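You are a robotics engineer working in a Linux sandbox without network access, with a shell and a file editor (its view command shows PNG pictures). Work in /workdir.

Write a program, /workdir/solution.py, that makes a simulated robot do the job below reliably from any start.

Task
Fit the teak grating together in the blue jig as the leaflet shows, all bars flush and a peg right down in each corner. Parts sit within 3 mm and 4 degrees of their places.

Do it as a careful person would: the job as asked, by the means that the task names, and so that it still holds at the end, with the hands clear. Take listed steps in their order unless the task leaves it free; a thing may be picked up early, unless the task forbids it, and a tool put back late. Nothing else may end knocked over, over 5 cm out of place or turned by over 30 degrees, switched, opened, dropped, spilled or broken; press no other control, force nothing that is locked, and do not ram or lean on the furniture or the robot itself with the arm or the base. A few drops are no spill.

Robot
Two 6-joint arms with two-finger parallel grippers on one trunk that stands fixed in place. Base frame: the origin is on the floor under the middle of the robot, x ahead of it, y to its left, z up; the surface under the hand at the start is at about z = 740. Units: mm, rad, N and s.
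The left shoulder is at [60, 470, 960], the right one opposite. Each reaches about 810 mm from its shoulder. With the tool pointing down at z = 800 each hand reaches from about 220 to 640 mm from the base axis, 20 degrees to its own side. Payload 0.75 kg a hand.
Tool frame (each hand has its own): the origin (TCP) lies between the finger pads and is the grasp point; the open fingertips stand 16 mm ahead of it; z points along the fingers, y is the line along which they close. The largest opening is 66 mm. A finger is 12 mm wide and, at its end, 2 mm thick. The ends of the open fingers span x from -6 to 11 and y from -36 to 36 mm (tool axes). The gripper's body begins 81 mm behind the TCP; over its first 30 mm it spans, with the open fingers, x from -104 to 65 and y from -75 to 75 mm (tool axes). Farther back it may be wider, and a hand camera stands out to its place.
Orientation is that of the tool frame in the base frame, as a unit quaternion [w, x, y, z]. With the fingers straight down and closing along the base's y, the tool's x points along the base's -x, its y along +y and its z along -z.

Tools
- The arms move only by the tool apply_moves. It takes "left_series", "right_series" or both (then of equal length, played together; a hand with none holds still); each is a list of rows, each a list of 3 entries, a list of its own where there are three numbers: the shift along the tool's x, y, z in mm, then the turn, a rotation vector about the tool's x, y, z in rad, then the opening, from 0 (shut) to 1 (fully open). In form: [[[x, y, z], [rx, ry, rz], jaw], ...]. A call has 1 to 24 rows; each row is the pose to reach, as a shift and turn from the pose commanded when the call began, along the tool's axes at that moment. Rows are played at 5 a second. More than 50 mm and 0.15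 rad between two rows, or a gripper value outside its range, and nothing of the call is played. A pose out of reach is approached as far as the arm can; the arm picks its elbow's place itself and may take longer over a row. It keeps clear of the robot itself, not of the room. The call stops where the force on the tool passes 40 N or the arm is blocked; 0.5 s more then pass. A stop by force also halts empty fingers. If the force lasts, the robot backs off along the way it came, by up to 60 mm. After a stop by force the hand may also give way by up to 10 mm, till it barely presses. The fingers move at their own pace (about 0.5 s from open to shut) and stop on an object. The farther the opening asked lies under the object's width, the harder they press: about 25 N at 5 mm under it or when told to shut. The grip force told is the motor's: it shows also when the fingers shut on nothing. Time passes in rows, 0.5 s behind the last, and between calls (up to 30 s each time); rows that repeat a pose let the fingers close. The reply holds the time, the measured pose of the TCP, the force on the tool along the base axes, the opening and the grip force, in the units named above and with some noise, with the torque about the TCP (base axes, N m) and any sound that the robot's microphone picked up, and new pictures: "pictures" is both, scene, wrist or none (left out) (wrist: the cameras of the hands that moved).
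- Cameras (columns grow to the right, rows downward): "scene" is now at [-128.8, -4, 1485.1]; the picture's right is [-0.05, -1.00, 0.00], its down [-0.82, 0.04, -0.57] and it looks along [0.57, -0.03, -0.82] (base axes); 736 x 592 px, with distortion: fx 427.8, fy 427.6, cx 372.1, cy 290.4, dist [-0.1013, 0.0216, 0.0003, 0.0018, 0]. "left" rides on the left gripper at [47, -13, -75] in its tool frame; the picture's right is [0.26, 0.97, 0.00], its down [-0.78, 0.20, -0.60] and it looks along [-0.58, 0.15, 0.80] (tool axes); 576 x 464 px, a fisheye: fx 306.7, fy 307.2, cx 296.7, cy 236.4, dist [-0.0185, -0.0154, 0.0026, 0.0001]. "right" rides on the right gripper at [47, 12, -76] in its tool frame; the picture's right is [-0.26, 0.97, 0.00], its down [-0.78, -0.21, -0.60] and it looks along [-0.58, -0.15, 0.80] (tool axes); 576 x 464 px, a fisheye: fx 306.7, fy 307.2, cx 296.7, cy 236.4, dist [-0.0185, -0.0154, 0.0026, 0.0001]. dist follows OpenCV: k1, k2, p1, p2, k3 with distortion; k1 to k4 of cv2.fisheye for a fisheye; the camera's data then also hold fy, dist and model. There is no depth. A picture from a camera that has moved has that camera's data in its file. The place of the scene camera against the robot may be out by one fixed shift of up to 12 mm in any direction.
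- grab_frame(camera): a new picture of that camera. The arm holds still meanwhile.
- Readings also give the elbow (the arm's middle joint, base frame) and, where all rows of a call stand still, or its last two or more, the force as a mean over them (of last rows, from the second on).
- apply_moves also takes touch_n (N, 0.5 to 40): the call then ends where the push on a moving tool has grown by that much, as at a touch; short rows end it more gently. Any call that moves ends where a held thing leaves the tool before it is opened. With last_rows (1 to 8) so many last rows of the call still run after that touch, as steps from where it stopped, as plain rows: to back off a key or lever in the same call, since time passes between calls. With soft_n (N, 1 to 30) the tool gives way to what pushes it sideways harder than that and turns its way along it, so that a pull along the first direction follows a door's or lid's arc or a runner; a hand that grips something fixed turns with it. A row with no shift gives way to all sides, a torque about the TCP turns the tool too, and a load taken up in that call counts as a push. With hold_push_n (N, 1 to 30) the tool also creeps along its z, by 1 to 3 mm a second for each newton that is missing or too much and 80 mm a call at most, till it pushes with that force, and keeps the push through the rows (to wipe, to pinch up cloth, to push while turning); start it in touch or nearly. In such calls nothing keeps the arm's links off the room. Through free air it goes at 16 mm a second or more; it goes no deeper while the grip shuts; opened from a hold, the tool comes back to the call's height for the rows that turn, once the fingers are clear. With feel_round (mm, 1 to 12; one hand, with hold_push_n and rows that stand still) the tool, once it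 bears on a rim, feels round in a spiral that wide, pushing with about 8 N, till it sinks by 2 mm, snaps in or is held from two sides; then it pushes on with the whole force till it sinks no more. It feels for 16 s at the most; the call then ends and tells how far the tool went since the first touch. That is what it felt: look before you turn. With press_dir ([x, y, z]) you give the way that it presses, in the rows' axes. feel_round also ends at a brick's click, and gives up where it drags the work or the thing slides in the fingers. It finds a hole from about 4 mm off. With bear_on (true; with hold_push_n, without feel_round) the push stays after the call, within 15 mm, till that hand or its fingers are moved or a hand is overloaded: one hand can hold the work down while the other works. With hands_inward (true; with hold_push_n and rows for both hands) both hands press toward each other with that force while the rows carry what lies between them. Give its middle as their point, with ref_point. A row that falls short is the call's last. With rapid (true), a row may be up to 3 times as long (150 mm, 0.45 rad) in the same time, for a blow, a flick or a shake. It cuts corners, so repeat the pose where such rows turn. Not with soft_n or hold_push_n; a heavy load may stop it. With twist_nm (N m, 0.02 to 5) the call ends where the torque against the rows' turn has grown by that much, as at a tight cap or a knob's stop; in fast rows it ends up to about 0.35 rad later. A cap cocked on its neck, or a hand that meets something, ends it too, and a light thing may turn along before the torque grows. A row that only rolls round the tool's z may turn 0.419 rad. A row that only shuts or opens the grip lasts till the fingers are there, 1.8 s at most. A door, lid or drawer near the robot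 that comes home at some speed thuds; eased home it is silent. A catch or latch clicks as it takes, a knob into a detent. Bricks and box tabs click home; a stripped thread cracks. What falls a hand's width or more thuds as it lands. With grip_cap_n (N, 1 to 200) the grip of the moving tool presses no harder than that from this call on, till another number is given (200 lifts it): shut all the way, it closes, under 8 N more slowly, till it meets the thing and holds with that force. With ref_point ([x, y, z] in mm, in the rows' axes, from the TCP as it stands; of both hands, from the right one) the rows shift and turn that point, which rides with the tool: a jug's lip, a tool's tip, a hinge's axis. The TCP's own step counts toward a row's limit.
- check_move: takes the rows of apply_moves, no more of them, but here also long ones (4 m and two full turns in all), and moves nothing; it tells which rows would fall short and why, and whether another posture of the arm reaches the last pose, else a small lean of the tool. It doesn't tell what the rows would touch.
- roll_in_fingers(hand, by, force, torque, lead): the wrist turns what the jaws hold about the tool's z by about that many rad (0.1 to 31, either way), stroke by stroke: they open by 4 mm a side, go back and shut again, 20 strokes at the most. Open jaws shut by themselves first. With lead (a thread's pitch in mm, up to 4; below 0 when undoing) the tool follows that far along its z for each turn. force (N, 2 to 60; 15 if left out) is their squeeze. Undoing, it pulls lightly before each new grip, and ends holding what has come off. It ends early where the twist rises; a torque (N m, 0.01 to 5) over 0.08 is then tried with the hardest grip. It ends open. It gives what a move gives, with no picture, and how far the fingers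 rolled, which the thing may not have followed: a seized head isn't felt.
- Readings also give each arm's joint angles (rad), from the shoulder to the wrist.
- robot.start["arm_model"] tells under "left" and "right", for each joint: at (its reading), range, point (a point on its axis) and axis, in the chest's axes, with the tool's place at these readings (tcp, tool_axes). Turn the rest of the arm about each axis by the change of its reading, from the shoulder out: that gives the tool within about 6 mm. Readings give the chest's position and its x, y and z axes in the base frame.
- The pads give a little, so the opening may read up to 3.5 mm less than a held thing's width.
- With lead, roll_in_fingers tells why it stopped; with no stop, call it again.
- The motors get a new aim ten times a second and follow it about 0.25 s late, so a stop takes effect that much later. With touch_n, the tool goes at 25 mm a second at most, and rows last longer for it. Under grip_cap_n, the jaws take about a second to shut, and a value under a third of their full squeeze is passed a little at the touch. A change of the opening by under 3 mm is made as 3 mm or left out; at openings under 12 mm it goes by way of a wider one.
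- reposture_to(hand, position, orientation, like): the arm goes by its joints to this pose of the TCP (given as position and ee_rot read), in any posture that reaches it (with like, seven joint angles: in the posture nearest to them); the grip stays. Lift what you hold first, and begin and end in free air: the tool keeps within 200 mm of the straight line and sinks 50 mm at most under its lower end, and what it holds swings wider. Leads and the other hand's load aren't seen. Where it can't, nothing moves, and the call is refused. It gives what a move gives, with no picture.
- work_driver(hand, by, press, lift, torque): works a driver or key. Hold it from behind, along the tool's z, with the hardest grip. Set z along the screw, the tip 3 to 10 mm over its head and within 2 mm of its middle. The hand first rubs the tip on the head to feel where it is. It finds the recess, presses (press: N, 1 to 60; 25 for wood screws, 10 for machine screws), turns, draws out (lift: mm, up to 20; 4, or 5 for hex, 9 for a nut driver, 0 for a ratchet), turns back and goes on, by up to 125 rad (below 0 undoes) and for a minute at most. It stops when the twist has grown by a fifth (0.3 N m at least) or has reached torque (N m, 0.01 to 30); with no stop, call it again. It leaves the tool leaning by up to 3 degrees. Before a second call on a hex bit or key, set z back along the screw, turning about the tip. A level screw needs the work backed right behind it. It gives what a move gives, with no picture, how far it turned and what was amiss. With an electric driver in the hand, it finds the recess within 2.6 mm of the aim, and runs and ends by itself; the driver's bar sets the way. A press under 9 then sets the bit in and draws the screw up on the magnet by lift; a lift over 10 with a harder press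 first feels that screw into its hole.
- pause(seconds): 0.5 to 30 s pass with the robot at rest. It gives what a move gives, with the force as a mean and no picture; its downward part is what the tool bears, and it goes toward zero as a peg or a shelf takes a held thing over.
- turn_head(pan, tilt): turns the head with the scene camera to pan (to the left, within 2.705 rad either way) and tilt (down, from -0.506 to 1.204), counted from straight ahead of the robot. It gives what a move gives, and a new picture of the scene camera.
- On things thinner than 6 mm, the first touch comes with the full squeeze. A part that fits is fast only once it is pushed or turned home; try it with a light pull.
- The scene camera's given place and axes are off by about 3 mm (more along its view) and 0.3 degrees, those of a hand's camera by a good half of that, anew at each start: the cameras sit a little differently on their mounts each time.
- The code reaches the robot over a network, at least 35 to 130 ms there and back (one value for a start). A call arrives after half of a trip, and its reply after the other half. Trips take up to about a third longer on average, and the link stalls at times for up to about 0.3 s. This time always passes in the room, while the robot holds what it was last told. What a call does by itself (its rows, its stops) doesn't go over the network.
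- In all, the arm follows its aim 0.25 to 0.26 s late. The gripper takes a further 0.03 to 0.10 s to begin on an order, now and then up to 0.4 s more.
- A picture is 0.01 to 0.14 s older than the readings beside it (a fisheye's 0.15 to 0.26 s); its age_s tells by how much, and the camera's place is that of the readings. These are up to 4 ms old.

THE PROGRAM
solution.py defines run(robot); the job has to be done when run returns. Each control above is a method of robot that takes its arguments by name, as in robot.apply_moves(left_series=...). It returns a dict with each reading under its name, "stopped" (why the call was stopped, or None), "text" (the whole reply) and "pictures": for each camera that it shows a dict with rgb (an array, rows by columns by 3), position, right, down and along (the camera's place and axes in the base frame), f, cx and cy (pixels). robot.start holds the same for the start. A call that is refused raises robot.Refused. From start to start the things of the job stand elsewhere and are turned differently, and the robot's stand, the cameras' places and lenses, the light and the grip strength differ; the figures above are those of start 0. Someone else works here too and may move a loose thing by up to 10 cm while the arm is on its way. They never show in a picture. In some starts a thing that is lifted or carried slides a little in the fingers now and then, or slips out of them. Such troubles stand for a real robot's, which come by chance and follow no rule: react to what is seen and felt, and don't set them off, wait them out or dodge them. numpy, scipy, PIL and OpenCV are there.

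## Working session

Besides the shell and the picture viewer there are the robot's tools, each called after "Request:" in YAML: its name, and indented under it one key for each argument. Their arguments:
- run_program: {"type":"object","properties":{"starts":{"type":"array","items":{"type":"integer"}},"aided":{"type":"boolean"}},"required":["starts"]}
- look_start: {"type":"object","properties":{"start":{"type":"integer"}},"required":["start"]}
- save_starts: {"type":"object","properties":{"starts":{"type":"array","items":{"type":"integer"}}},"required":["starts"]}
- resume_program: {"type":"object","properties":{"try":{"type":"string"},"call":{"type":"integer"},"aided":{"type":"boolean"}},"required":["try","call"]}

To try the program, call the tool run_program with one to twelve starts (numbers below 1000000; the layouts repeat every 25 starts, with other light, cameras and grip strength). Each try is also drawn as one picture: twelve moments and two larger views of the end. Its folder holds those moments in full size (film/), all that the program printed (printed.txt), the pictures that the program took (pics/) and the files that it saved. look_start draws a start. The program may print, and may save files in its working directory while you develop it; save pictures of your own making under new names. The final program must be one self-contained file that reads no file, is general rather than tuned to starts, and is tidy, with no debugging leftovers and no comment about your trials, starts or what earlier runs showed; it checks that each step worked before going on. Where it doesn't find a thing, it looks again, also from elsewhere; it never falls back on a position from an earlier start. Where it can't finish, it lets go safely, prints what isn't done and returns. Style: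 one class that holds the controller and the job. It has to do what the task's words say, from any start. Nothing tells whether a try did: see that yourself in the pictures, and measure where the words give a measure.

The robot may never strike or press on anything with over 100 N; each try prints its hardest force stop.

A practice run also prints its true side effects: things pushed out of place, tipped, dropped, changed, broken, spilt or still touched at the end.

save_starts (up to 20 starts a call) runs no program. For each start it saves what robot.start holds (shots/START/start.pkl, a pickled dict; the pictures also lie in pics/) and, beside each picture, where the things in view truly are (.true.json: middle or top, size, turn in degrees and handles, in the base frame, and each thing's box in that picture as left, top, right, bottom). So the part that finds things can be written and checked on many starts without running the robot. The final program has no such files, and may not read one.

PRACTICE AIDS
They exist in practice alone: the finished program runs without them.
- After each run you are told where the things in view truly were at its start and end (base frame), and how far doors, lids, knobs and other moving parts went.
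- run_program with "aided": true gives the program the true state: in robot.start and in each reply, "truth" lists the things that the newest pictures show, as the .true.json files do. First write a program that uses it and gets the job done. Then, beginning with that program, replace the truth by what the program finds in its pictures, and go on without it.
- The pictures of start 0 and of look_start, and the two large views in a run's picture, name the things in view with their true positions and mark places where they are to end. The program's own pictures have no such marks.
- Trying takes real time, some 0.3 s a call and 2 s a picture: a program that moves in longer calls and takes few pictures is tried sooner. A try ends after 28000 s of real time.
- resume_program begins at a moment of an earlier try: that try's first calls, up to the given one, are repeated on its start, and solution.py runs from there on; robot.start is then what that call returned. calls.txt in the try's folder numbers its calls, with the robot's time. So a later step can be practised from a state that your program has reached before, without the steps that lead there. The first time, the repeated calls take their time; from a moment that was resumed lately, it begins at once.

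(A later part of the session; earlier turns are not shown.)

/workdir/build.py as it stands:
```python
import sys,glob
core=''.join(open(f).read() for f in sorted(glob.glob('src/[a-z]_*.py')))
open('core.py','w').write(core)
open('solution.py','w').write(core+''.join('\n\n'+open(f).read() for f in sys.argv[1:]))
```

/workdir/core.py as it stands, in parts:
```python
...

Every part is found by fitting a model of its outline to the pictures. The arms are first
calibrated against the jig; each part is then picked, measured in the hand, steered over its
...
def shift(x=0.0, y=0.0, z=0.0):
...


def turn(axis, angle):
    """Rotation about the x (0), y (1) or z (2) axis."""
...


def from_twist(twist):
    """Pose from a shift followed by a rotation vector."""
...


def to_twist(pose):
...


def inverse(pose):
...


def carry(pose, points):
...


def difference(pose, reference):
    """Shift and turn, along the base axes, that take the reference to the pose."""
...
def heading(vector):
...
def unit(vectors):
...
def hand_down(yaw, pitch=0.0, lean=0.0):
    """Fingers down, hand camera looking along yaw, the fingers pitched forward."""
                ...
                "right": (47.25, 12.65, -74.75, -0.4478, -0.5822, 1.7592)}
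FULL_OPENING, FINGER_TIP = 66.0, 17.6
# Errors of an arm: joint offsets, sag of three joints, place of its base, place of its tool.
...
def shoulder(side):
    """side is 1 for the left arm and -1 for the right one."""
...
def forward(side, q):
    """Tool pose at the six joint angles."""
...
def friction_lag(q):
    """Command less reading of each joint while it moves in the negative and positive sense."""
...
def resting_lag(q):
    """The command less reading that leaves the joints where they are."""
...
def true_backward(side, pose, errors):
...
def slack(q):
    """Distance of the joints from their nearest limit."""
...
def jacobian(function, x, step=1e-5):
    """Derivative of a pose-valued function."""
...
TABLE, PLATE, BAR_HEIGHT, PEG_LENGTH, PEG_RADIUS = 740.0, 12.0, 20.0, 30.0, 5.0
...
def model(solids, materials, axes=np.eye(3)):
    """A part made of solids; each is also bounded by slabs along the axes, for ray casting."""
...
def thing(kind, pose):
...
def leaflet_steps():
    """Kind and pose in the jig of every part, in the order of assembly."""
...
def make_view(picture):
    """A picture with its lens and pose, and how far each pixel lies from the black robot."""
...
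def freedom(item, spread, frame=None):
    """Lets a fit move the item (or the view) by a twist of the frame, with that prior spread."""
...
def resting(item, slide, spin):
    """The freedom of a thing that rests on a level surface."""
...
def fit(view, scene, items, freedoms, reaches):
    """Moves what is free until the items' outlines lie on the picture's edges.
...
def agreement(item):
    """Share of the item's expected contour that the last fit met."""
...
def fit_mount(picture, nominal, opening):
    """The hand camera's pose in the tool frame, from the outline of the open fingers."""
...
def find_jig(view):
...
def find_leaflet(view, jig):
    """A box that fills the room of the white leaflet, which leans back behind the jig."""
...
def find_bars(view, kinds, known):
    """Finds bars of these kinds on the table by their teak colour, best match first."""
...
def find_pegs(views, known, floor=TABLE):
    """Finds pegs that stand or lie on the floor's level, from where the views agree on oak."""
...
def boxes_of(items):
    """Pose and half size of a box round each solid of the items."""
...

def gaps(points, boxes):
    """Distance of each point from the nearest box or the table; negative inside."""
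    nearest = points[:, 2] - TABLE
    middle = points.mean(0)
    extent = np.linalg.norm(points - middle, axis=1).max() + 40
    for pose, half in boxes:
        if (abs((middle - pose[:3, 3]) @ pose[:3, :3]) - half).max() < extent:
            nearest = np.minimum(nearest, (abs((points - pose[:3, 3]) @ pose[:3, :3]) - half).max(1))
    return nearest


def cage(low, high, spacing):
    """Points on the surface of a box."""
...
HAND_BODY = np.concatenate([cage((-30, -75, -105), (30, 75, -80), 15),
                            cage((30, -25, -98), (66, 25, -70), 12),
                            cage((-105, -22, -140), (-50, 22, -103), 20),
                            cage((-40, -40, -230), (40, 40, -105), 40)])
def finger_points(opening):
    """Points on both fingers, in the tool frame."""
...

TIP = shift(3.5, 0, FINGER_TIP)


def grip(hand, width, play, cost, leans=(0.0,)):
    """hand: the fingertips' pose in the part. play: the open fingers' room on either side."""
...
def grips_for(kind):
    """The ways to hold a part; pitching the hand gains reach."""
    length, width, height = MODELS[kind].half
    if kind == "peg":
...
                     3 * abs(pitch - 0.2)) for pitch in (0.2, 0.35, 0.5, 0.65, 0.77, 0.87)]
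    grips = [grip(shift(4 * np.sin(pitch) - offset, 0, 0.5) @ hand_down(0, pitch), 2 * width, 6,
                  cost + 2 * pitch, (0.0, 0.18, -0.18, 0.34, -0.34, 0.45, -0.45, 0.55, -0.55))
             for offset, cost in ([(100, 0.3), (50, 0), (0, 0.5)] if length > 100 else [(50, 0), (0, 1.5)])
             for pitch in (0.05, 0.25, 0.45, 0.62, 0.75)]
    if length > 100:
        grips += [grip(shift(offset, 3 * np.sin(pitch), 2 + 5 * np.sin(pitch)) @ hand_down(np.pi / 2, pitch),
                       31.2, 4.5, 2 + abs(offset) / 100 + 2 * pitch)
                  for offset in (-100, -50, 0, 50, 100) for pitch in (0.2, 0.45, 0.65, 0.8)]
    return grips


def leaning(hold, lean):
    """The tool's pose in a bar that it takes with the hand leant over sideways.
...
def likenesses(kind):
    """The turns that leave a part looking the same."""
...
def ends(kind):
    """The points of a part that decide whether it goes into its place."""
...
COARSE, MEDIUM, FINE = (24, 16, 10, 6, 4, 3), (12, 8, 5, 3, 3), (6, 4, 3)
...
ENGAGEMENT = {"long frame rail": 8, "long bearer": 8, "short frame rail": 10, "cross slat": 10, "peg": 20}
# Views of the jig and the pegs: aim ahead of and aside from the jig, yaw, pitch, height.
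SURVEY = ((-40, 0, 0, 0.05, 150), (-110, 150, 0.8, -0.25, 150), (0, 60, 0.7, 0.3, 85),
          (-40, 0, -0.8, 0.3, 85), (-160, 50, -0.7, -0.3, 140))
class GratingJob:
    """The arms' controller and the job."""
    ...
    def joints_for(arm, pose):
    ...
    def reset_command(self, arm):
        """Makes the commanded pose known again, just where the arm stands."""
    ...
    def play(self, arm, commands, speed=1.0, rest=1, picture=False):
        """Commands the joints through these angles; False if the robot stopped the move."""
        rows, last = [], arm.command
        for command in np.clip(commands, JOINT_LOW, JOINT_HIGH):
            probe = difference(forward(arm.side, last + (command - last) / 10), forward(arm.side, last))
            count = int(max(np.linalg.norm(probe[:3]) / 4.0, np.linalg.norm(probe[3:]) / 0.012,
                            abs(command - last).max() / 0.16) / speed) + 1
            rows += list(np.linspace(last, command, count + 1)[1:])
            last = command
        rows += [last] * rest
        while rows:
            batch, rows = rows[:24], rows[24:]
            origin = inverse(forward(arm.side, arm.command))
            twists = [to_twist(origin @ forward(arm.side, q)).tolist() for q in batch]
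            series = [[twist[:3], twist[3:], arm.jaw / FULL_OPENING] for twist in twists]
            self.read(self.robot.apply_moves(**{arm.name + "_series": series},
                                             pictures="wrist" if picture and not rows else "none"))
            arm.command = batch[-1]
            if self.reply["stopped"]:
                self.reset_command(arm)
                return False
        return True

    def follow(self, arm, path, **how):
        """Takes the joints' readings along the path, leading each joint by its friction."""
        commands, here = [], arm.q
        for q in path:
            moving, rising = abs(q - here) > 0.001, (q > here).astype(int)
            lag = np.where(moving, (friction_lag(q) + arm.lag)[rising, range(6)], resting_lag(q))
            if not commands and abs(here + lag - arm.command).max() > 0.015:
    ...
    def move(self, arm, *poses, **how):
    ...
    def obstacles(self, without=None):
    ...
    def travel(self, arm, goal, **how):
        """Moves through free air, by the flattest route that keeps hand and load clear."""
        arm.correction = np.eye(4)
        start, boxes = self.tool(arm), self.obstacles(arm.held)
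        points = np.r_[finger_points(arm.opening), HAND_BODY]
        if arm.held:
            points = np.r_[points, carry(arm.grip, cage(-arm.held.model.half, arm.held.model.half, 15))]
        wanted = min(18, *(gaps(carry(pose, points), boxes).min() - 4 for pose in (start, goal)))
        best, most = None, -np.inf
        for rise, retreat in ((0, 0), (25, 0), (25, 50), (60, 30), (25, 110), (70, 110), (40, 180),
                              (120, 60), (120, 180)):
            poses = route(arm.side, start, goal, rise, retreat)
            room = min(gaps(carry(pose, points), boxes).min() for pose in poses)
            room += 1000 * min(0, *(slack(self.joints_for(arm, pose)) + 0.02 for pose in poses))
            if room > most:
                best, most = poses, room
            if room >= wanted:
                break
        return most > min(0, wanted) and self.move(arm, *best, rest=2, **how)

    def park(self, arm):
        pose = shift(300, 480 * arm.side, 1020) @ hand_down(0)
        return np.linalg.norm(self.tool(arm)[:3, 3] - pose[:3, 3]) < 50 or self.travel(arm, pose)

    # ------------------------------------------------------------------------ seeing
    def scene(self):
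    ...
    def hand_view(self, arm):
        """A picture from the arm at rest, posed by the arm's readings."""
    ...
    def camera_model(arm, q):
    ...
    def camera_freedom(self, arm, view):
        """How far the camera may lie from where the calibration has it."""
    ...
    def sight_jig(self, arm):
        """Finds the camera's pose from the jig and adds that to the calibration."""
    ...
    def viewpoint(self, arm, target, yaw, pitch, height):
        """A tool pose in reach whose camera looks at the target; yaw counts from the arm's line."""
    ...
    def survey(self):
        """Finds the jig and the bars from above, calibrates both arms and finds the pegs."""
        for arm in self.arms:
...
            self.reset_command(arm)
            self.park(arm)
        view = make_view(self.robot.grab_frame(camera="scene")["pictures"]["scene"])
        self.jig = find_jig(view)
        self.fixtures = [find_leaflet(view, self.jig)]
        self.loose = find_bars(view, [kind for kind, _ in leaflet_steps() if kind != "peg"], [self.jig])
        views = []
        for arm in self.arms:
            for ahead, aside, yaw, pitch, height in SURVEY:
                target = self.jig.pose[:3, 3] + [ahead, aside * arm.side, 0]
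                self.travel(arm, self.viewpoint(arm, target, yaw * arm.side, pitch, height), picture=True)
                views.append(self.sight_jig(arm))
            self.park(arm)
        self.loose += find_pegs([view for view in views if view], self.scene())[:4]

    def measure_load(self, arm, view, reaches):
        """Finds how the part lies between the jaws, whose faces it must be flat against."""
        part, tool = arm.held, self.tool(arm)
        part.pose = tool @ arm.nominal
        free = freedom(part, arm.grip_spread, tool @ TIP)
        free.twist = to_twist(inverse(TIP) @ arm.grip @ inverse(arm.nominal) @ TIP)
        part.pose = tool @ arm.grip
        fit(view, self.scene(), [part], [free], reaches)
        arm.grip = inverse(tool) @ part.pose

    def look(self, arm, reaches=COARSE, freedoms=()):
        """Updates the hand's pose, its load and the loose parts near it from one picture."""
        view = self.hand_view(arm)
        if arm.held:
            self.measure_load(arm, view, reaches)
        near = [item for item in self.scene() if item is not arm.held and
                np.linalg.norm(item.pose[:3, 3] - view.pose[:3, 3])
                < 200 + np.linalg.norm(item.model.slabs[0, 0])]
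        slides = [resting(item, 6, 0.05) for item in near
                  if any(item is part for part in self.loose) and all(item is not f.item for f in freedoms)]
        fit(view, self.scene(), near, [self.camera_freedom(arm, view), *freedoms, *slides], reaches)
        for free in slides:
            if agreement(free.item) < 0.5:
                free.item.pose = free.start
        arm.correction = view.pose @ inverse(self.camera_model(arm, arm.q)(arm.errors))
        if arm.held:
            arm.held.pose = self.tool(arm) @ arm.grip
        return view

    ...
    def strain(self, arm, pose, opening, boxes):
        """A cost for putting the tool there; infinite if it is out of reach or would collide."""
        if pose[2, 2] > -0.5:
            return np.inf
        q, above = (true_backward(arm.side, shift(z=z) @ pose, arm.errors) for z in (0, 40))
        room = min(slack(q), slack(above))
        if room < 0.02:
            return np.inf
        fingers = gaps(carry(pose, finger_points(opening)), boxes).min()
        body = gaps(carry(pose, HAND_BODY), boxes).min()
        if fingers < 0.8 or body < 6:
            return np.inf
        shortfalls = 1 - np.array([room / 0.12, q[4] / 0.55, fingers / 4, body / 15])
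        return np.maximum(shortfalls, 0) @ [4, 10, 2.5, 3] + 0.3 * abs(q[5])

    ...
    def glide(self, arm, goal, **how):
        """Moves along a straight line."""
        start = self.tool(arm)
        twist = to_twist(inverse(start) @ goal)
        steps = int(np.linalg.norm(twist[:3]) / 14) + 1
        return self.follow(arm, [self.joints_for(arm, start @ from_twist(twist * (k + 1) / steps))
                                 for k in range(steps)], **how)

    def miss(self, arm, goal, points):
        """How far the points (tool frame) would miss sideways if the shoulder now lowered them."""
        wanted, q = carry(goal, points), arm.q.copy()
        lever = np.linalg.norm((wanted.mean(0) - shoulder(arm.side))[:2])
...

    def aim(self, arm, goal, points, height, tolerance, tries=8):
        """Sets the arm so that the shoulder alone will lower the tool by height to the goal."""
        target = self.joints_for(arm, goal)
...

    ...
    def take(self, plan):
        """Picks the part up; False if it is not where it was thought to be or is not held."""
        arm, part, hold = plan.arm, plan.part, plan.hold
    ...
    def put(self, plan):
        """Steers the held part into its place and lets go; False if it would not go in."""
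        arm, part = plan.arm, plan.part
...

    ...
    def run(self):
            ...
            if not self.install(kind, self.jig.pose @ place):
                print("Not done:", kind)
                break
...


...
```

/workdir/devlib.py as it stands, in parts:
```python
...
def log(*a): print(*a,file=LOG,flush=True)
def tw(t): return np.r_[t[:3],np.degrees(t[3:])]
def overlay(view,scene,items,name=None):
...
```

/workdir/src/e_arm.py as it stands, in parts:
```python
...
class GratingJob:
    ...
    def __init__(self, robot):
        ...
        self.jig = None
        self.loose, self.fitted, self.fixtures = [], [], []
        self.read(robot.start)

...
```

```bash
cd /workdir && python - <<'E'
p='src/d_zgrips.py'; s=open(p).read()
s=s.replace("""        return [grip(shift(z=height - 9) @ hand_down(0, pitch), 2 * width, 7,
                     3 * abs(pitch - 0.2)) for pitch in (0.2, 0.35, 0.5, 0.65, 0.77, 0.87)]""",
"""        grips = [grip(shift(z=height - 9) @ hand_down(0, pitch), 2 * width, 7, 3 * abs(pitch - 0.2))
                 for pitch in (0.2, 0.35, 0.5, 0.65, 0.78)]
        grips.append(grip(shift(z=height - 9) @ hand_down(0, -0.78), 2 * width, 7, 3))
        return grips + [grip(shift(x=2.5) @ hand_down(0, np.pi / 2), 2 * width, 7, 2)]""")
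s=s.replace("(0.0, 0.18, -0.18, 0.34, -0.34, 0.45, -0.45, 0.55, -0.55))","LEANS)")
s=s.replace("TIP = shift(3.5, 0, FINGER_TIP)\n","TIP = shift(3.5, 0, FINGER_TIP)\nLEANS = [0.0] + [s * lean for lean in (0.18, 0.34, 0.45, 0.54, 0.62) for s in (1, -1)]\n")
open(p,'w').write(s)

p='src/a_geom.py'; s=open(p).read()
s=s.replace("FULL_OPENING, FINGER_TIP","STIFFNESS = 1000 * np.array([43, 265, 227, 10, 37, 10])  # N mm / rad\nFULL_OPENING, FINGER_TIP")
open(p,'w').write(s)

p='src/e_arm.py'; s=open(p).read()
s=s.replace('''            if self.reply["stopped"]:
                self.reset_command(arm)
                return False
        return True
''','''            if self.reply["stopped"]:
                self.reset_command(arm)
            if arm.held:
                arm.held.pose = self.tool(arm) @ arm.grip
                if arm.opening < arm.hold.width - 5:
                    arm.held = None
                    raise RuntimeError("it slipped out of the fingers")
            if self.reply["stopped"]:
                return False
        return True
''')
s=s.replace('''        return most > min(0, wanted) and self.move(arm, *best, rest=2, **how)
''','''        if most < min(0, wanted):
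            raise RuntimeError("there is no free way for the arm")
        if not self.move(arm, *best, rest=2, **how):
            raise RuntimeError("the arm was stopped on its way")
''')
s=s.replace('''        return np.linalg.norm(self.tool(arm)[:3, 3] - pose[:3, 3]) < 50 or self.travel(arm, pose)
''','''        if np.linalg.norm(self.tool(arm)[:3, 3] - pose[:3, 3]) > 50:
            self.travel(arm, pose)
''')
open(p,'w').write(s)
E
cat > src/f_job.py <<'E'

    def overview(self):
        """The scene camera's picture with both arms out of the way."""
        for arm in self.arms:
            self.park(arm)
        return make_view(self.robot.grab_frame(camera="scene")["pictures"]["scene"])

    def survey(self):
        """Finds the jig and the bars from above, calibrates both arms and finds the pegs."""
        for arm in self.arms:
            arm.mount, _ = fit_mount(self.robot.start["pictures"][arm.name], arm.mount, arm.opening)
            self.reset_command(arm)
        view = self.overview()
        self.jig = find_jig(view)
        self.fixtures = [find_leaflet(view, self.jig)]
        self.loose = find_bars(view, [kind for kind, _ in leaflet_steps() if kind != "peg"], [self.jig])
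        views = []
        for arm in self.arms:
            for ahead, aside, yaw, pitch, height in SURVEY:
                target = self.jig.pose[:3, 3] + [ahead, aside * arm.side, 0]
                self.travel(arm, self.viewpoint(arm, target, yaw * arm.side, pitch, height), picture=True)
                views.append(self.sight_jig(arm))
            self.park(arm)
        self.loose += find_pegs([view for view in views if view], self.scene())[:4]

    def measure_load(self, arm, view, reaches):
        """Finds how the part lies between the jaws, whose faces it must be flat against."""
        part, tool = arm.held, self.tool(arm)
        part.pose = tool @ arm.grip
        fit(view, self.scene(), [part], [freedom(part, [3, 0.4, 3, 0.008, 0.05, 0.008], tool @ TIP)], reaches)
        moved = to_twist(inverse(TIP) @ inverse(tool) @ part.pose @ inverse(arm.nominal) @ TIP)
        moved = np.clip(moved, -JAW_PLAY, JAW_PLAY)
        arm.grip = TIP @ from_twist(moved) @ inverse(TIP) @ arm.nominal

    def look(self, arm, reaches=COARSE, freedoms=()):
        """Updates the hand's pose, its load and the loose parts near it from one picture."""
        view = self.hand_view(arm)
        if arm.held:
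            self.measure_load(arm, view, reaches)
        near = [item for item in self.scene() if item is not arm.held and
                np.linalg.norm(item.pose[:3, 3] - view.pose[:3, 3])
                < 200 + np.linalg.norm(item.model.slabs[0, 0])]
        slides = [resting(item, 6, 0.05) for item in near
                  if any(item is part for part in self.loose) and all(item is not f.item for f in freedoms)]
        fit(view, self.scene(), near, [self.camera_freedom(arm, view), *freedoms, *slides], reaches)
        for free in slides:
            if agreement(free.item) < 0.5:
                free.item.pose = free.start
        arm.correction = view.pose @ inverse(self.camera_model(arm, arm.q)(arm.errors))
        if arm.held:
            arm.held.pose = self.tool(arm) @ arm.grip
        return view

    def nearer_arm(self, point):
        """The arm on the point's side, with the other one out of its way."""
        arm, other = self.arms if point[1] > 0 else self.arms[::-1]
        self.park(other)
        return arm

    def search(self, kind, around):
        """Looks for missing parts of a kind, first round the place where one was last."""
        if kind != "peg":
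            view = self.overview()
            self.loose += find_bars(view, [kind] * self.missing(kind), self.scene())
            return
        arm, views = self.nearer_arm(around), []
        for yaw, pitch in ((0, 0.1), (0.9, 0.25), (-0.9, 0.25)):
            target = np.r_[around[:2], TABLE]
            self.travel(arm, self.viewpoint(arm, target, yaw, pitch, 160), picture=True)
            views.append(self.look(arm))
        self.loose += find_pegs(views, self.scene())[:self.missing(kind)]

    def missing(self, kind):
        """How many parts of the kind are neither fitted nor known to lie somewhere."""
        return ([step for step, _ in leaflet_steps()].count(kind)
                - [part.kind for part in self.fitted + self.loose].count(kind))

    # ------------------------------------------------------------------------ planning

    def strain(self, arm, pose, opening, boxes):
        """A cost for putting the tool there; infinite if it is out of reach or would collide."""
        if pose[2, 2] > -0.5:
            return np.inf
        q = true_backward(arm.side, pose, arm.errors)
        room = slack(q)
        if room > 0.02:
            room = min(room, slack(true_backward(arm.side, shift(z=40) @ pose, arm.errors)))
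        if room < 0.02:
            return np.inf
        fingers = gaps(carry(pose, finger_points(opening)), boxes).min()
        if fingers < 0.6:
            return np.inf
        body = gaps(carry(pose, HAND_BODY), boxes).min()
        if body < 6:
            return np.inf
        shortfalls = 1 - np.array([room / 0.12, q[4] / 0.55, fingers / 4, body / 15])
        return np.maximum(shortfalls, 0) @ [4, 10, 2.5, 3] + 0.3 * abs(q[5])

    def approach(self, arm, hold, part, pose, leans=(0.0,)):
        """The easiest use of a grip on the part if it lay at that pose, or at one like it."""
        boxes = self.obstacles(part) + boxes_of([thing(part.kind, pose)])
        best = Record(cost=np.inf)
        for lean in leans:
            if 16 * abs(lean) >= best.cost or abs(lean) * hold.width > 14:
                break
            for like in likenesses(part.kind):
                tool = like @ leaning(hold, lean)
                if abs((pose @ like)[2, 1]) < 0.2:
                    cost = 16 * abs(lean) + self.strain(arm, pose @ tool, hold.opening, boxes)
                    if cost < best.cost:
                        best = Record(cost=cost, like=like, tool=tool)
        return best

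    def resting_places(self, part):
        """Free places where the part can be set down for another grip or the other hand."""
        if part.kind == "peg":
            spots = [shift(x, 168, PLATE + PEG_LENGTH / 2) for x in (0, 50, -50)]
            spots += [shift(s * x, 60, PEG_RADIUS) @ turn(2, s * 1.1) @ turn(1, np.pi / 2)
                      for s in (-1, 1) for x in (260, 330)]
        elif part.kind.startswith("long"):
            spots = [shift(0, y, PLATE + 8 + BAR_HEIGHT / 2) for y in (50, 0)]
        else:
            spots = [shift(x, 81, PLATE + 1.5 * BAR_HEIGHT) for x in (0, 40, -40)]
        others = boxes_of(item for item in self.loose if item is not part)
        outline_points = cage(-part.model.half, part.model.half, 10) + [0, 0, 0]
        return [self.jig.pose @ spot for spot in spots
                if gaps(carry(self.jig.pose @ spot, outline_points), others, -np.inf).min() > 8]

    def plan(self, part, place, arm=None):
        """The first leg of the cheapest way to the part's place, maybe by resting places.

        With an arm given, that leg uses the grip in which this arm now holds the part.
        """
        holds = [(hand, hold) for hand in self.arms for hold in grips_for(part.kind)]
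        if arm:
            holds.append((arm, Record(**{**vars(arm.hold), "pose": inverse(arm.grip)})))
        effort = np.array([hold.cost for _, hold in holds])
        if arm:
            taking = np.r_[np.full(len(holds) - 1, np.inf), 0]
        else:
            taking = effort + [self.approach(*option, part, part.pose, option[1].leans).cost for option in holds]

        def costs(pose):
            return np.array([self.approach(*option, part, pose).cost for option in holds])
        goals = [shift(z=FREE_FALL * (part.kind == "peg")) @ place]
        there, onward = [costs(goals[0])], [0.0]
        if 8 < (taking + there[0]).min() and np.isfinite(taking.min()):
            goals += self.resting_places(part)
            there += [costs(goal) for goal in goals[1:]]
            legs = np.array([[(effort + a + b).min() + 4 for b in there] for a in there])
            onward = np.r_[0, legs[1:, 0]]
            onward = np.minimum(onward, (legs + onward).min(1))
        total = taking + np.array(there) + np.array(onward)[:, None]
        goal, option = np.unravel_index(total.argmin(), total.shape)
        return Record(cost=total.min(), part=part, arm=holds[option][0], hold=holds[option][1],
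                      goal=goals[goal], final=goal == 0)

    # ------------------------------------------------------------------------ handling

    def set_jaw(self, arm, opening, **how):
        arm.jaw = opening
        self.play(arm, [arm.command], **how)

    def glide(self, arm, goal, **how):
        """Moves along a straight line."""
        start = self.tool(arm)
        twist = to_twist(inverse(start) @ goal)
        steps = int(np.linalg.norm(twist[:3]) / 14) + 1
        return self.follow(arm, [self.joints_for(arm, start @ from_twist(twist * (k + 1) / steps))
                                 for k in range(steps)], **how)

    def miss(self, arm, goal, points):
        """How far the points (tool frame) would miss sideways if the shoulder now lowered them."""
        wanted, q = carry(goal, points), arm.q.copy()
        lever = np.linalg.norm((wanted.mean(0) - shoulder(arm.side))[:2])
        for _ in range(3):
            error = carry(self.tool(arm, q), points) - wanted
            q[1] += error[:, 2].mean() / lever
        return np.linalg.norm(error * [1, 1, 0.3], axis=1).max()

    def aim(self, arm, goal, points, height, tolerance, tries):
        """Sets the arm so that the shoulder alone will lower the tool by height to the goal."""
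        target = self.joints_for(arm, goal)
        lever = np.linalg.norm((goal[:3, 3] - shoulder(arm.side))[:2])
        target[1] -= height / lever
        for _ in range(tries):
            above = (carry(self.tool(arm), points) - carry(goal, points))[:, 2].mean()
            if 1 < above < height + 4 and self.miss(arm, goal, points) < tolerance:
                return
            level = abs(arm.q[1] - target[1]) * lever < 0.55 * height
            self.follow(arm, [np.where([0, level, 0, 0, 0, 0], arm.q, target)], picture=True)

    def lower(self, arm, depth):
        """Lowers the tool by the shoulder alone."""
        lever = np.linalg.norm((self.tool(arm)[:3, 3] - shoulder(arm.side))[:2])
        command = arm.q + resting_lag(arm.q)
        command[1] = arm.q[1] + friction_lag(arm.q)[1, 1] + arm.lag[1, 1] + depth / lever
        self.play(arm, np.linspace(arm.command, command, 3)[1:])

    def push(self, arm, point, force, **how):
        """Bends the soft joints so that the point (tool frame) presses straight down."""
        slope = jacobian(lambda q: forward(arm.side, q) @ shift(*point), arm.q)
        bend, (falling, rising) = -force * slope[2] / STIFFNESS, friction_lag(arm.q)
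        lag = resting_lag(arm.q) + np.clip(bend / 0.005, -1, 1) * (rising - falling) / 2
        self.play(arm, np.linspace(arm.command, arm.q + lag + bend, 3)[1:], **how)

    def take(self, plan):
        """Picks the part up and measures how it sits in the hand."""
        arm, part, hold = plan.arm, plan.part, plan.hold
        way, tips = self.approach(arm, hold, part, part.pose, hold.leans), TIP[None, :3, 3]
        arm.jaw = FULL_OPENING
        self.travel(arm, shift(z=50) @ part.pose @ way.tool, picture=True)
        self.look(arm)
        self.check_seen(part)
        arm.jaw = hold.opening
        self.glide(arm, shift(z=20) @ part.pose @ way.tool, picture=True)
        self.look(arm, FINE)
        self.check_seen(part)
        goal = part.pose @ way.tool
        self.aim(arm, shift(z=9) @ goal, tips, 7, 1.5, 4)
        self.glide(arm, shift(z=1) @ goal)
        for _ in range(3):
            error = difference(self.tool(arm) @ TIP, goal @ TIP)
            if np.linalg.norm(error[:2]) < 2 and error[2] < 1.2:
                break
            self.follow(arm, [np.where([0, error[2] < 1.2, 0, 0, 0, 0], arm.q, self.joints_for(arm, goal))])
        self.set_jaw(arm, 0)
        if abs(arm.opening - hold.width) > 3.5:
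            raise RuntimeError("the fingers did not shut on it")
        part.pose = part.pose @ way.like
        found = to_twist(inverse(TIP) @ inverse(self.tool(arm)) @ part.pose @ hold.pose @ TIP)
        arm.held, arm.hold, arm.origin, arm.nominal = part, hold, part.pose, inverse(hold.pose)
        arm.grip = TIP @ from_twist(found * [1, 0, 1, 0, 1, 0]) @ inverse(TIP) @ arm.nominal
        self.glide(arm, shift(z=40) @ self.tool(arm), picture=True)
        self.look(arm)

    def check_seen(self, part):
        if agreement(part) < 0.45:
            raise RuntimeError("it is not where it was")

    def seat(self, arm, place, depth, offset):
        """One attempt to lower the held part by depth into its place; how high it then stands."""
        part = arm.held

        def goal():
            return shift(*offset, depth) @ place @ inverse(arm.grip)

        def points():
            return carry(arm.grip, ends(part.kind))

        def heights():
            return (carry(self.tool(arm), points()) - carry(place, ends(part.kind)))[:, 2]
        self.aim(arm, shift(z=7) @ goal(), points(), 5, 2.0, 2)
        for _ in range(3):
            self.look(arm, MEDIUM)
            self.aim(arm, goal(), points(), 4.5, 1.0, 4)
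            if self.miss(arm, goal(), points()) < 1.2:
                break
        self.note("aimed", arm, place)
        self.lower(arm, heights().mean() - depth + 3)
        self.note("lower", arm, place)
        for _ in range(4):
            before = heights()
            if part.kind == "peg" and before.max() < 3:
                break
            self.push(arm, points().mean(0), 2.5 if part.kind == "peg" else 5, picture=True)
            self.note("push ", arm, place)
            if (before - heights()).max() < 1:
                break
        self.look(arm, MEDIUM)
        self.note("down ", arm, place)
        self.reset_command(arm)
        return heights().max()

    def put(self, arm, goal, depth):
        """Steers the held part to the goal, which guides it for the last depth, and lets go."""
        part = arm.held
        held = Record(**{**vars(arm.hold), "pose": inverse(arm.grip)})
        way = self.approach(arm, held, part, goal)
        if np.isfinite(way.cost):
            goal = goal @ way.like
        outward = unit((goal[:3, 3] - shoulder(arm.side))[:2])
        self.travel(arm, shift(z=depth + 25) @ goal @ inverse(arm.grip), picture=True)
        self.look(arm)
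        for out, aside in SEARCH_STEPS:
            offset = out * outward + aside * outward[::-1] * [-1, 1]
            if self.seat(arm, goal, depth, offset) < max(depth - 4, 4):
                break
            self.glide(arm, shift(z=depth + 14) @ goal @ inverse(arm.grip), picture=True)
        else:
            raise RuntimeError("it would not go in")
        arm.held = None
        self.set_jaw(arm, arm.hold.opening)
        part.pose = goal
        self.withdraw(arm)

    def withdraw(self, arm):
        self.glide(arm, shift(z=20) @ self.tool(arm))
        arm.jaw = FULL_OPENING
        self.glide(arm, shift(z=25) @ self.tool(arm), picture=True)

    def note(self, *args):
        pass

    # ------------------------------------------------------------------------ the steps

    def bring(self, plan, place):
        """Carries out one leg of a plan; True if the part then sits in its place."""
        arm, part = plan.arm, plan.part
        self.park(self.arms[arm is self.arms[0]])
        self.take(plan)
        fall = FREE_FALL * (part.kind == "peg" and plan.final)
        self.put(arm, plan.goal, (ENGAGEMENT[part.kind] - fall) * plan.final)
        seat = part.pose = shift(z=-fall) @ part.pose
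        self.look(arm, MEDIUM, [freedom(part, [2, 2, 4, 0.02, 0.03, 0.02])])
        self.note("left ", arm, seat, part)
        self.check_seen(part)
        part.pose = seat
        return plan.final

    def recover(self, part):
        """Frees the hands and finds the part again."""
        for arm in self.arms:
            if arm.held:
                self.put(arm, arm.origin, 0)
                return
            if self.tool(arm)[2, 3] < TABLE + 90:
                self.set_jaw(arm, max(arm.opening + 8, 24) if arm.opening < 55 else FULL_OPENING)
                self.withdraw(arm)
        self.loose = [other for other in self.loose if other is not part]
        self.search(part.kind, part.pose[:3, 3])

    def install(self, kind, place):
        """Fits a part of the kind into that place; False if that could not be done."""
        for _ in range(8):
            plans = [self.plan(part, place) for part in self.loose if part.kind == kind]
            plan = min(plans, key=lambda option: option.cost, default=None)
            if not plan or not np.isfinite(plan.cost):
                return False
            try:
                if self.bring(plan, place):
                    self.loose = [part for part in self.loose if part is not plan.part]
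                    self.fitted.append(plan.part)
                    return True
            except RuntimeError as trouble:
                print(f"{kind}: {trouble}; looking again")
                self.recover(plan.part)
        return False

    def run(self):
        self.survey()
        for kind, place in leaflet_steps():
            if not self.install(kind, self.jig.pose @ place):
                print("Not done:", kind)
                break
        for arm in self.arms:
            self.park(arm)


def run(robot):
    GratingJob(robot).run()
E
python - <<'E'
p='/workdir/src/e_arm.py'; s=open(p).read()
s=s.replace("# Views of the jig and","""FREE_FALL = 5.0  # a peg is let go this far above its seat
# Offsets, away from the shoulder and across that, for one attempt after another to seat a part.
SEARCH_STEPS = ((0, 0), (-0.7, 0), (1.2, 0), (-1.8, 0), (0, 1.8), (0, -1.8), (2.5, 0), (-3, 0))
# How far a held part can lie from its intended grip: shift and turn in the tool frame.
JAW_PLAY = np.array([40, 0.6, 25, 0.02, 0.8, 0.02])
# Views of the jig and""")
open(p,'w').write(s)
p='/workdir/src/d_search.py'; s=open(p).read()
s=s.replace('''def gaps(points, boxes):
    """Distance of each point from the nearest box or the table; negative inside."""
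    nearest = points[:, 2] - TABLE''','''def gaps(points, boxes, floor=TABLE):
    """Distance of each point from the nearest box or the floor; negative inside."""
    nearest = points[:, 2] - floor''')
open(p,'w').write(s)
E
cat > devrun.py <<'E'
MOVES=[];READS=[]
class Dev(GratingJob):
    n=0; calls=0; phase=''; cur=None; ms=[]
    def read(s,reply):
        s.calls+=1; super().read(reply)
        if reply['stopped']: log('   !!STOP',reply['stopped'],reply['time_s'],'call',s.calls-1)
        extra=[l for l in reply['text'].split('\n') if l and not l.startswith(('left_','right_','chest','head','time','left joints','right joints'))]
        if extra and s.calls>1: log('   text',extra)
    def follow(s,arm,path,**k):
        q0=arm.q; r=super().follow(arm,path,**k); MOVES.append((arm.name,q0,path[-2] if len(path)>1 else q0,path[-1],arm.command,arm.q,len(path),s.phase,arm.held is not None)); return r
    def look(s,arm,*a,**k):
        c0=s.tool(arm); g0=arm.held and arm.grip; v=super().look(arm,*a,**k); s.n+=1; name=f'l{s.n:03d}'
        overlay(v,s.scene(),[i for i in s.scene() if np.linalg.norm(i.pose[:3,3]-v.pose[:3,3])<380],name)
        p=s.cur.part if s.cur else None
        log('     ',name,f"t{s.reply['time_s']:.0f}",'cam',tw(difference(s.tool(arm),c0)),f'jig {s.jig.met}/{s.jig.in_sight}',p and f'part {p.met}/{p.in_sight}',tw(to_twist(inverse(TIP)@arm.grip@inverse(g0)@TIP)) if arm.held else '',s.truth(p) if p else '')
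        return v
    def truth(s,p):
        T=[t for t in s.reply.get('truth',[]) if p.kind in t['name']]
        if not T: return ''
        t=min(T,key=lambda t:np.linalg.norm(t['centre']-p.pose[:3,3])); return f"T{t['centre']} {t['yaw']} {t['tilt']}"
    def aim(s,arm,goal,points,height,tol,*a):
        s.phase='aim'; s.ms=[]; super().aim(arm,goal,points,height,tol,*a); s.phase=''; s.miss(arm,goal,points)
        log('      aim',tol,np.array(s.ms),'h',round((carry(s.tool(arm),points)-carry(goal,points))[:,2].mean(),1))
    def miss(s,*a):
        m=super().miss(*a); s.ms.append(m); return m
    def take(s,plan):
        s.cur=plan; h=plan.hold.pose@TIP; w=s.approach(plan.arm,plan.hold,plan.part,plan.part.pose,plan.hold.leans)
        log('TAKE',plan.part.kind,plan.part.pose[:3,3],plan.arm.name,'final' if plan.final else 'STAGE','cost',round(plan.cost,1),'at',h[:3,3],'pitch',round(np.arctan2(h[0,2]+h[1,2],-h[2,2]),2),'w',plan.hold.width,'lean',round((plan.part.pose@w.tool)[2,1],2),'call',s.calls-1,f"t{s.reply['time_s']:.0f}")
        super().take(plan); log('  took opening',plan.arm.opening,tw(to_twist(inverse(TIP)@plan.arm.grip@plan.hold.pose@TIP)))
    def recover(s,part):
        log('RECOVER',part.kind,part.pose[:3,3],'call',s.calls-1); super().recover(part); log('  loose',[(p.kind,p.pose[:3,3].round()) for p in s.loose if p.kind==part.kind])
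    def note(s,tag,a,place,part=None):
        pose=s.tool(a)@a.grip if a.held else part.pose; e=ends((a.held or part).kind); o=unit((place[:3,3]-shoulder(a.side))*[1,1,0]); B=np.array([o,[-o[1],o[0],0],[0,0,1]])
        log('   ',tag,((carry(pose,e)-carry(place,e))@B.T).ravel(),'F',(B@s.reply[a.name+'_force']).round())
def run(robot):
    J=Dev(robot)
    try: J.run()
    finally: pickle.dump(MOVES,open('moves.pkl','wb'))
E
cat > t11.py <<'E'
from core import *
import pickle,time,sys
from lay import layout
np.set_printoptions(linewidth=200,suppress=True,precision=1)
for s in map(int,sys.argv[1:]):
    D=pickle.load(open(f'runs/009_start{s}/data.pkl','rb')); v=make_view(D['scene'])
    J=GratingJob(Record(start=D['start'])); J.jig=thing('jig',D['jig']); J.fixtures=[find_leaflet(v,J.jig)]
    for a,b in zip(J.arms,D['arms']): a.errors=b.errors.copy(); a.errors[6:9]*=[1.8,1.35,1]
    J.loose=[thing(k,p) for k,p in pickle.load(open(f'/tmp/loose{s}.pkl','rb'))]
    t=time.time(); out=[]
    for kind,place in leaflet_steps():
        place=J.jig.pose@place; o=''
        for k in range(4):
            plan=min([J.plan(p,place) for p in J.loose if p.kind==kind],key=lambda p:p.cost)
            if not np.isfinite(plan.cost): o+='FAIL'; break
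            h=plan.hold.pose@TIP; lean=(plan.part.pose@J.approach(plan.arm,plan.hold,plan.part,plan.part.pose,plan.hold.leans).tool)[2,1]
            o+=f"{plan.arm.name[0].upper()}{'t' if plan.hold.width==31.2 else ''}{abs(h[0,3]):.0f}/{np.arctan2(h[0,2]+h[1,2],-h[2,2]):.2f}"+(f"l{abs(lean):.2f}" if abs(lean)>.05 else '')+f"({plan.cost:.0f})"
            plan.part.pose=plan.goal
            if plan.final: break
            o+='>'
        plan.part.pose=place; J.loose=[p for p in J.loose if p is not plan.part]; J.fitted.append(plan.part); out.append(o)
    print(s,J.jig.pose[:2,3].round(),f'{time.time()-t:.0f}s',' '.join(out[:4]),'|',' '.join(out[4:10]),'|',' '.join(out[10:]),flush=True)
E
python build.py devlib.py devrun.py && (python t11.py 1 2 & python t11.py 8 10; wait)
```

```text
8 [580.  89.] 18s Lt100/0.45(7) L50/0.05(0) L99/0.25(4) L50/0.05(0) | R48/0.45(7)>L50/0.05(2) R49/0.25(5) R48/0.45(7)>L50/0.05(2) R48/0.45(6)>L50/0.05(1) L48/0.45l0.18(8) FAIL | L0/0.35(1) R0/0.78(5) L0/0.20(0) L0/0.50(2)
1 [ 479. -105.] 28s L100/0.05(6)>R50/0.05(1) L49/0.25(1) L47/0.75(4) L48/0.45(2) | R49/0.25(3) R50/0.05l0.33(8) R50/0.05(2) R50/0.05(1) R50/0.05(1) R49/0.25(3) | L0/0.35(1) R0/0.20(0) R0/0.20(0) R2/1.57(14)>R0/0.78(5)
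10 [ 470. -104.] 18s L100/0.05(6)>R50/0.05(1) L49/0.25(1) L47/0.75(4) L47/0.75l0.18(6) | R49/0.25(3) R50/0.05(2) R50/0.05(2) R49/0.25(1) R50/0.05(1) R49/0.25(3) | L0/0.35(1) R0/0.20(0) R0/0.20(0) R2/1.57(14)>R0/0.78(5)
2 [575.  -5.] 12s Lt100/0.80(9) L49/0.25(1) Lt100/0.45(7) L99/0.25(4) | R49/0.25(7)>L50/0.05(2) R50/0.05(2) R50/0.05(7)>L49/0.25(3) R50/0.05(7)>L48/0.45(2) R48/0.45(2) R50/0.05l0.58(16) | L0/0.50(2) R0/0.50(2) L0/0.20(0) R0/0.20(0)
```

```bash
cd /workdir && python - <<'E'
p='src/f_job.py'; s=open(p).read()
a=s.index('        if part.kind == "peg":\n            spots'); b=s.index('    def plan(')
s=s[:a]+'''        if part.kind == "peg":
            spots = [self.jig.pose @ shift(x, 168, PLATE + PEG_LENGTH / 2) for x in (0, 50, -50)]
            for bar in self.vacated[::2]:
                x, y = bar.pose[:2, 3]
                outward = heading(bar.pose[:3, 3] - shoulder(np.sign(y)))
                spots.append(shift(x, y, TABLE + PEG_RADIUS) @ turn(2, outward) @ turn(1, np.pi / 2))
        else:
            level = PLATE + BAR_HEIGHT / 2
            spots = ([shift(0, y, level + 8) for y in (50, 0)] if part.kind.startswith("long") else
                     [shift(x, 81, level + BAR_HEIGHT) for x in (0, 40, -40)])
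            spots = [self.jig.pose @ spot for spot in spots]
            spots += [bar.pose for bar in self.vacated if bar.model.half[0] == part.model.half[0]]
        others = boxes_of(item for item in self.loose if item is not part)
        surface = cage(-part.model.half, part.model.half, 10)
        return [spot for spot in spots if gaps(carry(spot, surface), others, -np.inf).min() > 8]

'''+s[b:]
s=s.replace('''        self.take(plan)
        fall''','''        self.take(plan)
        if part.kind != "peg" and arm.origin[2, 3] < TABLE + 11:
            self.vacated.append(thing(part.kind, arm.origin))
        fall''')
open(p,'w').write(s)
p='src/e_arm.py'; s=open(p).read()
s=s.replace("self.loose, self.fitted, self.fixtures = [], [], []","self.loose, self.fitted, self.vacated, self.fixtures = [], [], [], []")
open(p,'w').write(s)
p='t11.py'; s=open(p).read()
s=s.replace("            plan.part.pose=plan.goal\n","            if kind!='peg' and plan.part.pose[2,3]<751: J.vacated.append(thing(kind,plan.part.pose))\n            plan.part.pose=plan.goal\n")
open(p,'w').write(s)
E
python build.py devlib.py devrun.py && (python t11.py 1 & python t11.py 8; wait)
```

```text
8 [580.  89.] 16s Lt100/0.45(7) L50/0.05(0) L99/0.25(4) L50/0.05(0) | R48/0.45(7)>L50/0.05(2) R49/0.25(5) R48/0.45(7)>L50/0.05(2) R48/0.45(6)>L50/0.05(1) L48/0.45l0.18(8) FAIL | L0/0.35(1) R0/0.78(5) L0/0.20(0) L0/0.50(2)
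1 [ 479. -105.] 21s L100/0.05(6)>R50/0.05(1) L49/0.25(1) L47/0.75(4) L48/0.45(2) | R49/0.25(3) R50/0.05l0.33(8) R50/0.05(2) R50/0.05(1) R50/0.05(1) R49/0.25(3) | L0/0.35(1) R0/0.20(0) R0/0.20(0) R2/1.57(14)>R0/0.78(5)
```

Request:
run_program:
  starts: [0,8]

```text
start 0: the program ran to its end; ended at 890 s after 658 calls; force stops 0; side effects: none; picture: runs/016_start0/film.png
truly, at the start (base frame, mm): long frame rail middle [544.0, 458.0, 750.0], turned 178.0 degrees; long bearer middle [620.0, 349.0, 750.0], turned 20.0 degrees; long bearer middle [367.0, 254.0, 750.0], turned 80.0 degrees; long frame rail middle [566.0, 219.0, 750.0], turned 5.0 degrees; short frame rail middle [406.0, -381.0, 750.0], turned -91.0 degrees; cross slat middle [330.0, -278.0, 750.0], turned -89.0 degrees; cross slat middle [462.0, -420.0, 750.0], turned -93.0 degrees; cross slat middle [514.0, -415.0, 750.0], turned -90.0 degrees; cross slat middle [752.0, -430.0, 750.0], turned -46.0 degrees; short frame rail middle [573.0, -386.0, 750.0], turned -85.0 degrees; oak peg middle [348.0, 15.0, 755.0], turned -90.0 degrees; oak peg middle [381.0, -53.0, 755.0], turned -30.0 degrees; oak peg middle [326.0, -124.0, 755.0], turned 51.0 degrees; oak peg middle [486.0, -279.0, 755.0], turned 47.0 degrees
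truly, at the end (base frame, mm): long frame rail middle [425.0, -83.0, 769.0], turned 111.0 degrees; long bearer middle [620.0, 349.0, 750.0], turned 20.0 degrees; long bearer middle [366.0, 254.0, 750.0], turned 80.0 degrees; long frame rail middle [496.0, 189.0, 761.0], turned -17.0 degrees; short frame rail middle [406.0, -381.0, 750.0], turned -91.0 degrees; cross slat middle [330.0, -278.0, 750.0], turned -89.0 degrees; cross slat middle [462.0, -420.0, 750.0], turned -93.0 degrees; cross slat middle [514.0, -415.0, 750.0], turned -90.0 degrees; cross slat middle [752.0, -430.0, 750.0], turned -46.0 degrees; short frame rail middle [573.0, -386.0, 750.0], turned -85.0 degrees; oak peg middle [348.0, 15.0, 755.0], turned -90.0 degrees; oak peg middle [381.0, -53.0, 755.0], turned -30.0 degrees; oak peg middle [326.0, -124.0, 755.0], turned 51.0 degrees; oak peg middle [486.0, -279.0, 755.0], turned 47.0 degrees
long frame rail: it would not go in; looking again
long frame rail: it would not go in; looking again
long frame rail: it would not go in; looking again
long frame rail: it would not go in; looking again
long frame rail: it would not go in; looking again
long frame rail: it is not where it was; looking again
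long frame rail: it slipped out of the fingers; looking again
Not done: long frame rail

start 8: the program crashed; ended at 1813 s after 1241 calls; force stops 53, the hardest at 61 N; side effects: grating cross is still touched; picture: runs/016_start8/film.png
truly, at the start (base frame, mm): long frame rail middle [505.0, 439.0, 750.0], turned 0.0 degrees; long bearer middle [574.0, 297.0, 750.0], turned -6.0 degrees; long bearer middle [497.0, 518.0, 750.0], turned -177.0 degrees; long frame rail middle [560.0, 384.0, 750.0], turned -1.0 degrees; short frame rail middle [466.0, -255.0, 750.0], turned -89.0 degrees; cross slat middle [397.0, -168.0, 750.0], turned 88.0 degrees; cross slat middle [508.0, -230.0, 750.0], turned -90.0 degrees; cross slat middle [570.0, -289.0, 750.0], turned -88.0 degrees; cross slat middle [735.0, -257.0, 750.0], turned 89.0 degrees; short frame rail middle [642.0, -207.0, 750.0], turned -107.0 degrees; oak peg middle [425.0, 185.0, 755.0], turned -155.0 degrees; oak peg middle [349.0, 181.0, 755.0], turned -148.0 degrees; oak peg middle [338.0, 96.0, 755.0], turned 95.0 degrees; oak peg middle [364.0, -27.0, 755.0], turned 131.0 degrees
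truly, at the end (base frame, mm): long frame rail middle [484.0, 90.0, 762.0], turned -90.0 degrees; long bearer middle [590.0, 90.0, 762.0], turned -90.0 degrees; long bearer middle [540.0, 90.0, 762.0], turned 90.0 degrees; long frame rail middle [646.0, 90.0, 762.0], turned 90.0 degrees; short frame rail middle [565.0, -41.0, 762.0], turned -180.0 degrees; cross slat middle [555.0, 114.0, 784.0], turned -179.0 degrees; cross slat middle [522.0, 40.0, 767.0], turned -90.0 degrees; cross slat middle [565.0, 165.0, 762.0], turned 0.0 degrees; cross slat middle [735.0, -257.0, 750.0], turned 89.0 degrees; short frame rail middle [565.0, 221.0, 762.0], turned 0.0 degrees; oak peg middle [425.0, 185.0, 755.0], turned -155.0 degrees; oak peg middle [349.0, 181.0, 755.0], turned -148.0 degrees; oak peg middle [338.0, 96.0, 755.0], turned 95.0 degrees; oak peg middle [364.0, -27.0, 755.0], turned 131.0 degrees; grating leaflet middle [874.0, 168.0, 873.0], turned -79.0 degrees
long frame rail: it would not go in; looking again
long frame rail: it would not go in; looking again
long frame rail: it would not go in; looking again
long frame rail: it would not go in; looking again
short frame rail: it is not where it was; looking again
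cross slat: the fingers did not shut on it; looking again
cross slat: it would not go in; looking again
cross slat: it would not go in; looking again
cross slat: it would not go in; looking again
Traceback (most recent call last):
  File "solution.py", line 1307, in install
    if self.bring(plan, place):
       ~~~~~~~~~~^^^^^^^^^^^^^
  File "solution.py", line 1279, in bring
    self.put(arm, plan.goal, (ENGAGEMENT[part.kind] - fall) * plan.final)
    ~~~~~~~~^^^^^^^^^^^^^^^^^^^^^^^^^^^^^^^^^^^^^^^^^^^^^^^^^^^^^^^^^^^^^
  File "solution.py", line 1255, in put
    raise RuntimeError("it would not go in")
RuntimeError: it would not go in

During handling of the above exception, another exception occurred:

Traceback (most recent call last):
  File "solution.py", line 1384, in run
    try: J.run()
         ~~~~~^^
  File "solution.py", line 1319, in run
    if not self.install(kind, self.jig.pose @ place):
           ~~~~~~~~~~~~^^^^^^^^^^^^^^^^^^^^^^^^^^^^^
  File "solution.py", line 1313, in install
    self.recover(plan.part)
    ~~~~~~~~~~~~^^^^^^^^^^^
  File "solution.py", line 1378, in recover
    log('RECOVER',part.kind,part.pose[:3,3],'call',s.calls-1); super().recover(part); log('  loose',[(p.kind,p.pose[:3,3].round()) for p in s.loose if p.kind==part.kind])
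                                                               ~~~~~~~~~~~~~~~^^^^^^
  File "solution.py", line 1291, in recover
    self.put(arm, arm.origin, 0)
    ~~~~~~~~^^^^^^^^^^^^^^^^^^^^
  File "solution.py", line 1247, in put
    self.travel(arm, shift(z=depth + 25) @ goal @ inverse(arm.grip), picture=True)
    ~~~~~~~~~~~^^^^^^^^^^^^^^^^^^^^^^^^^^^^^^^^^^^^^^^^^^^^^^^^^^^^^^^^^^^^^^^^^^^
  File "solution.py", line 890, in travel
    raise RuntimeError("there is no free way for the arm")
RuntimeError: there is no free way for the arm
```

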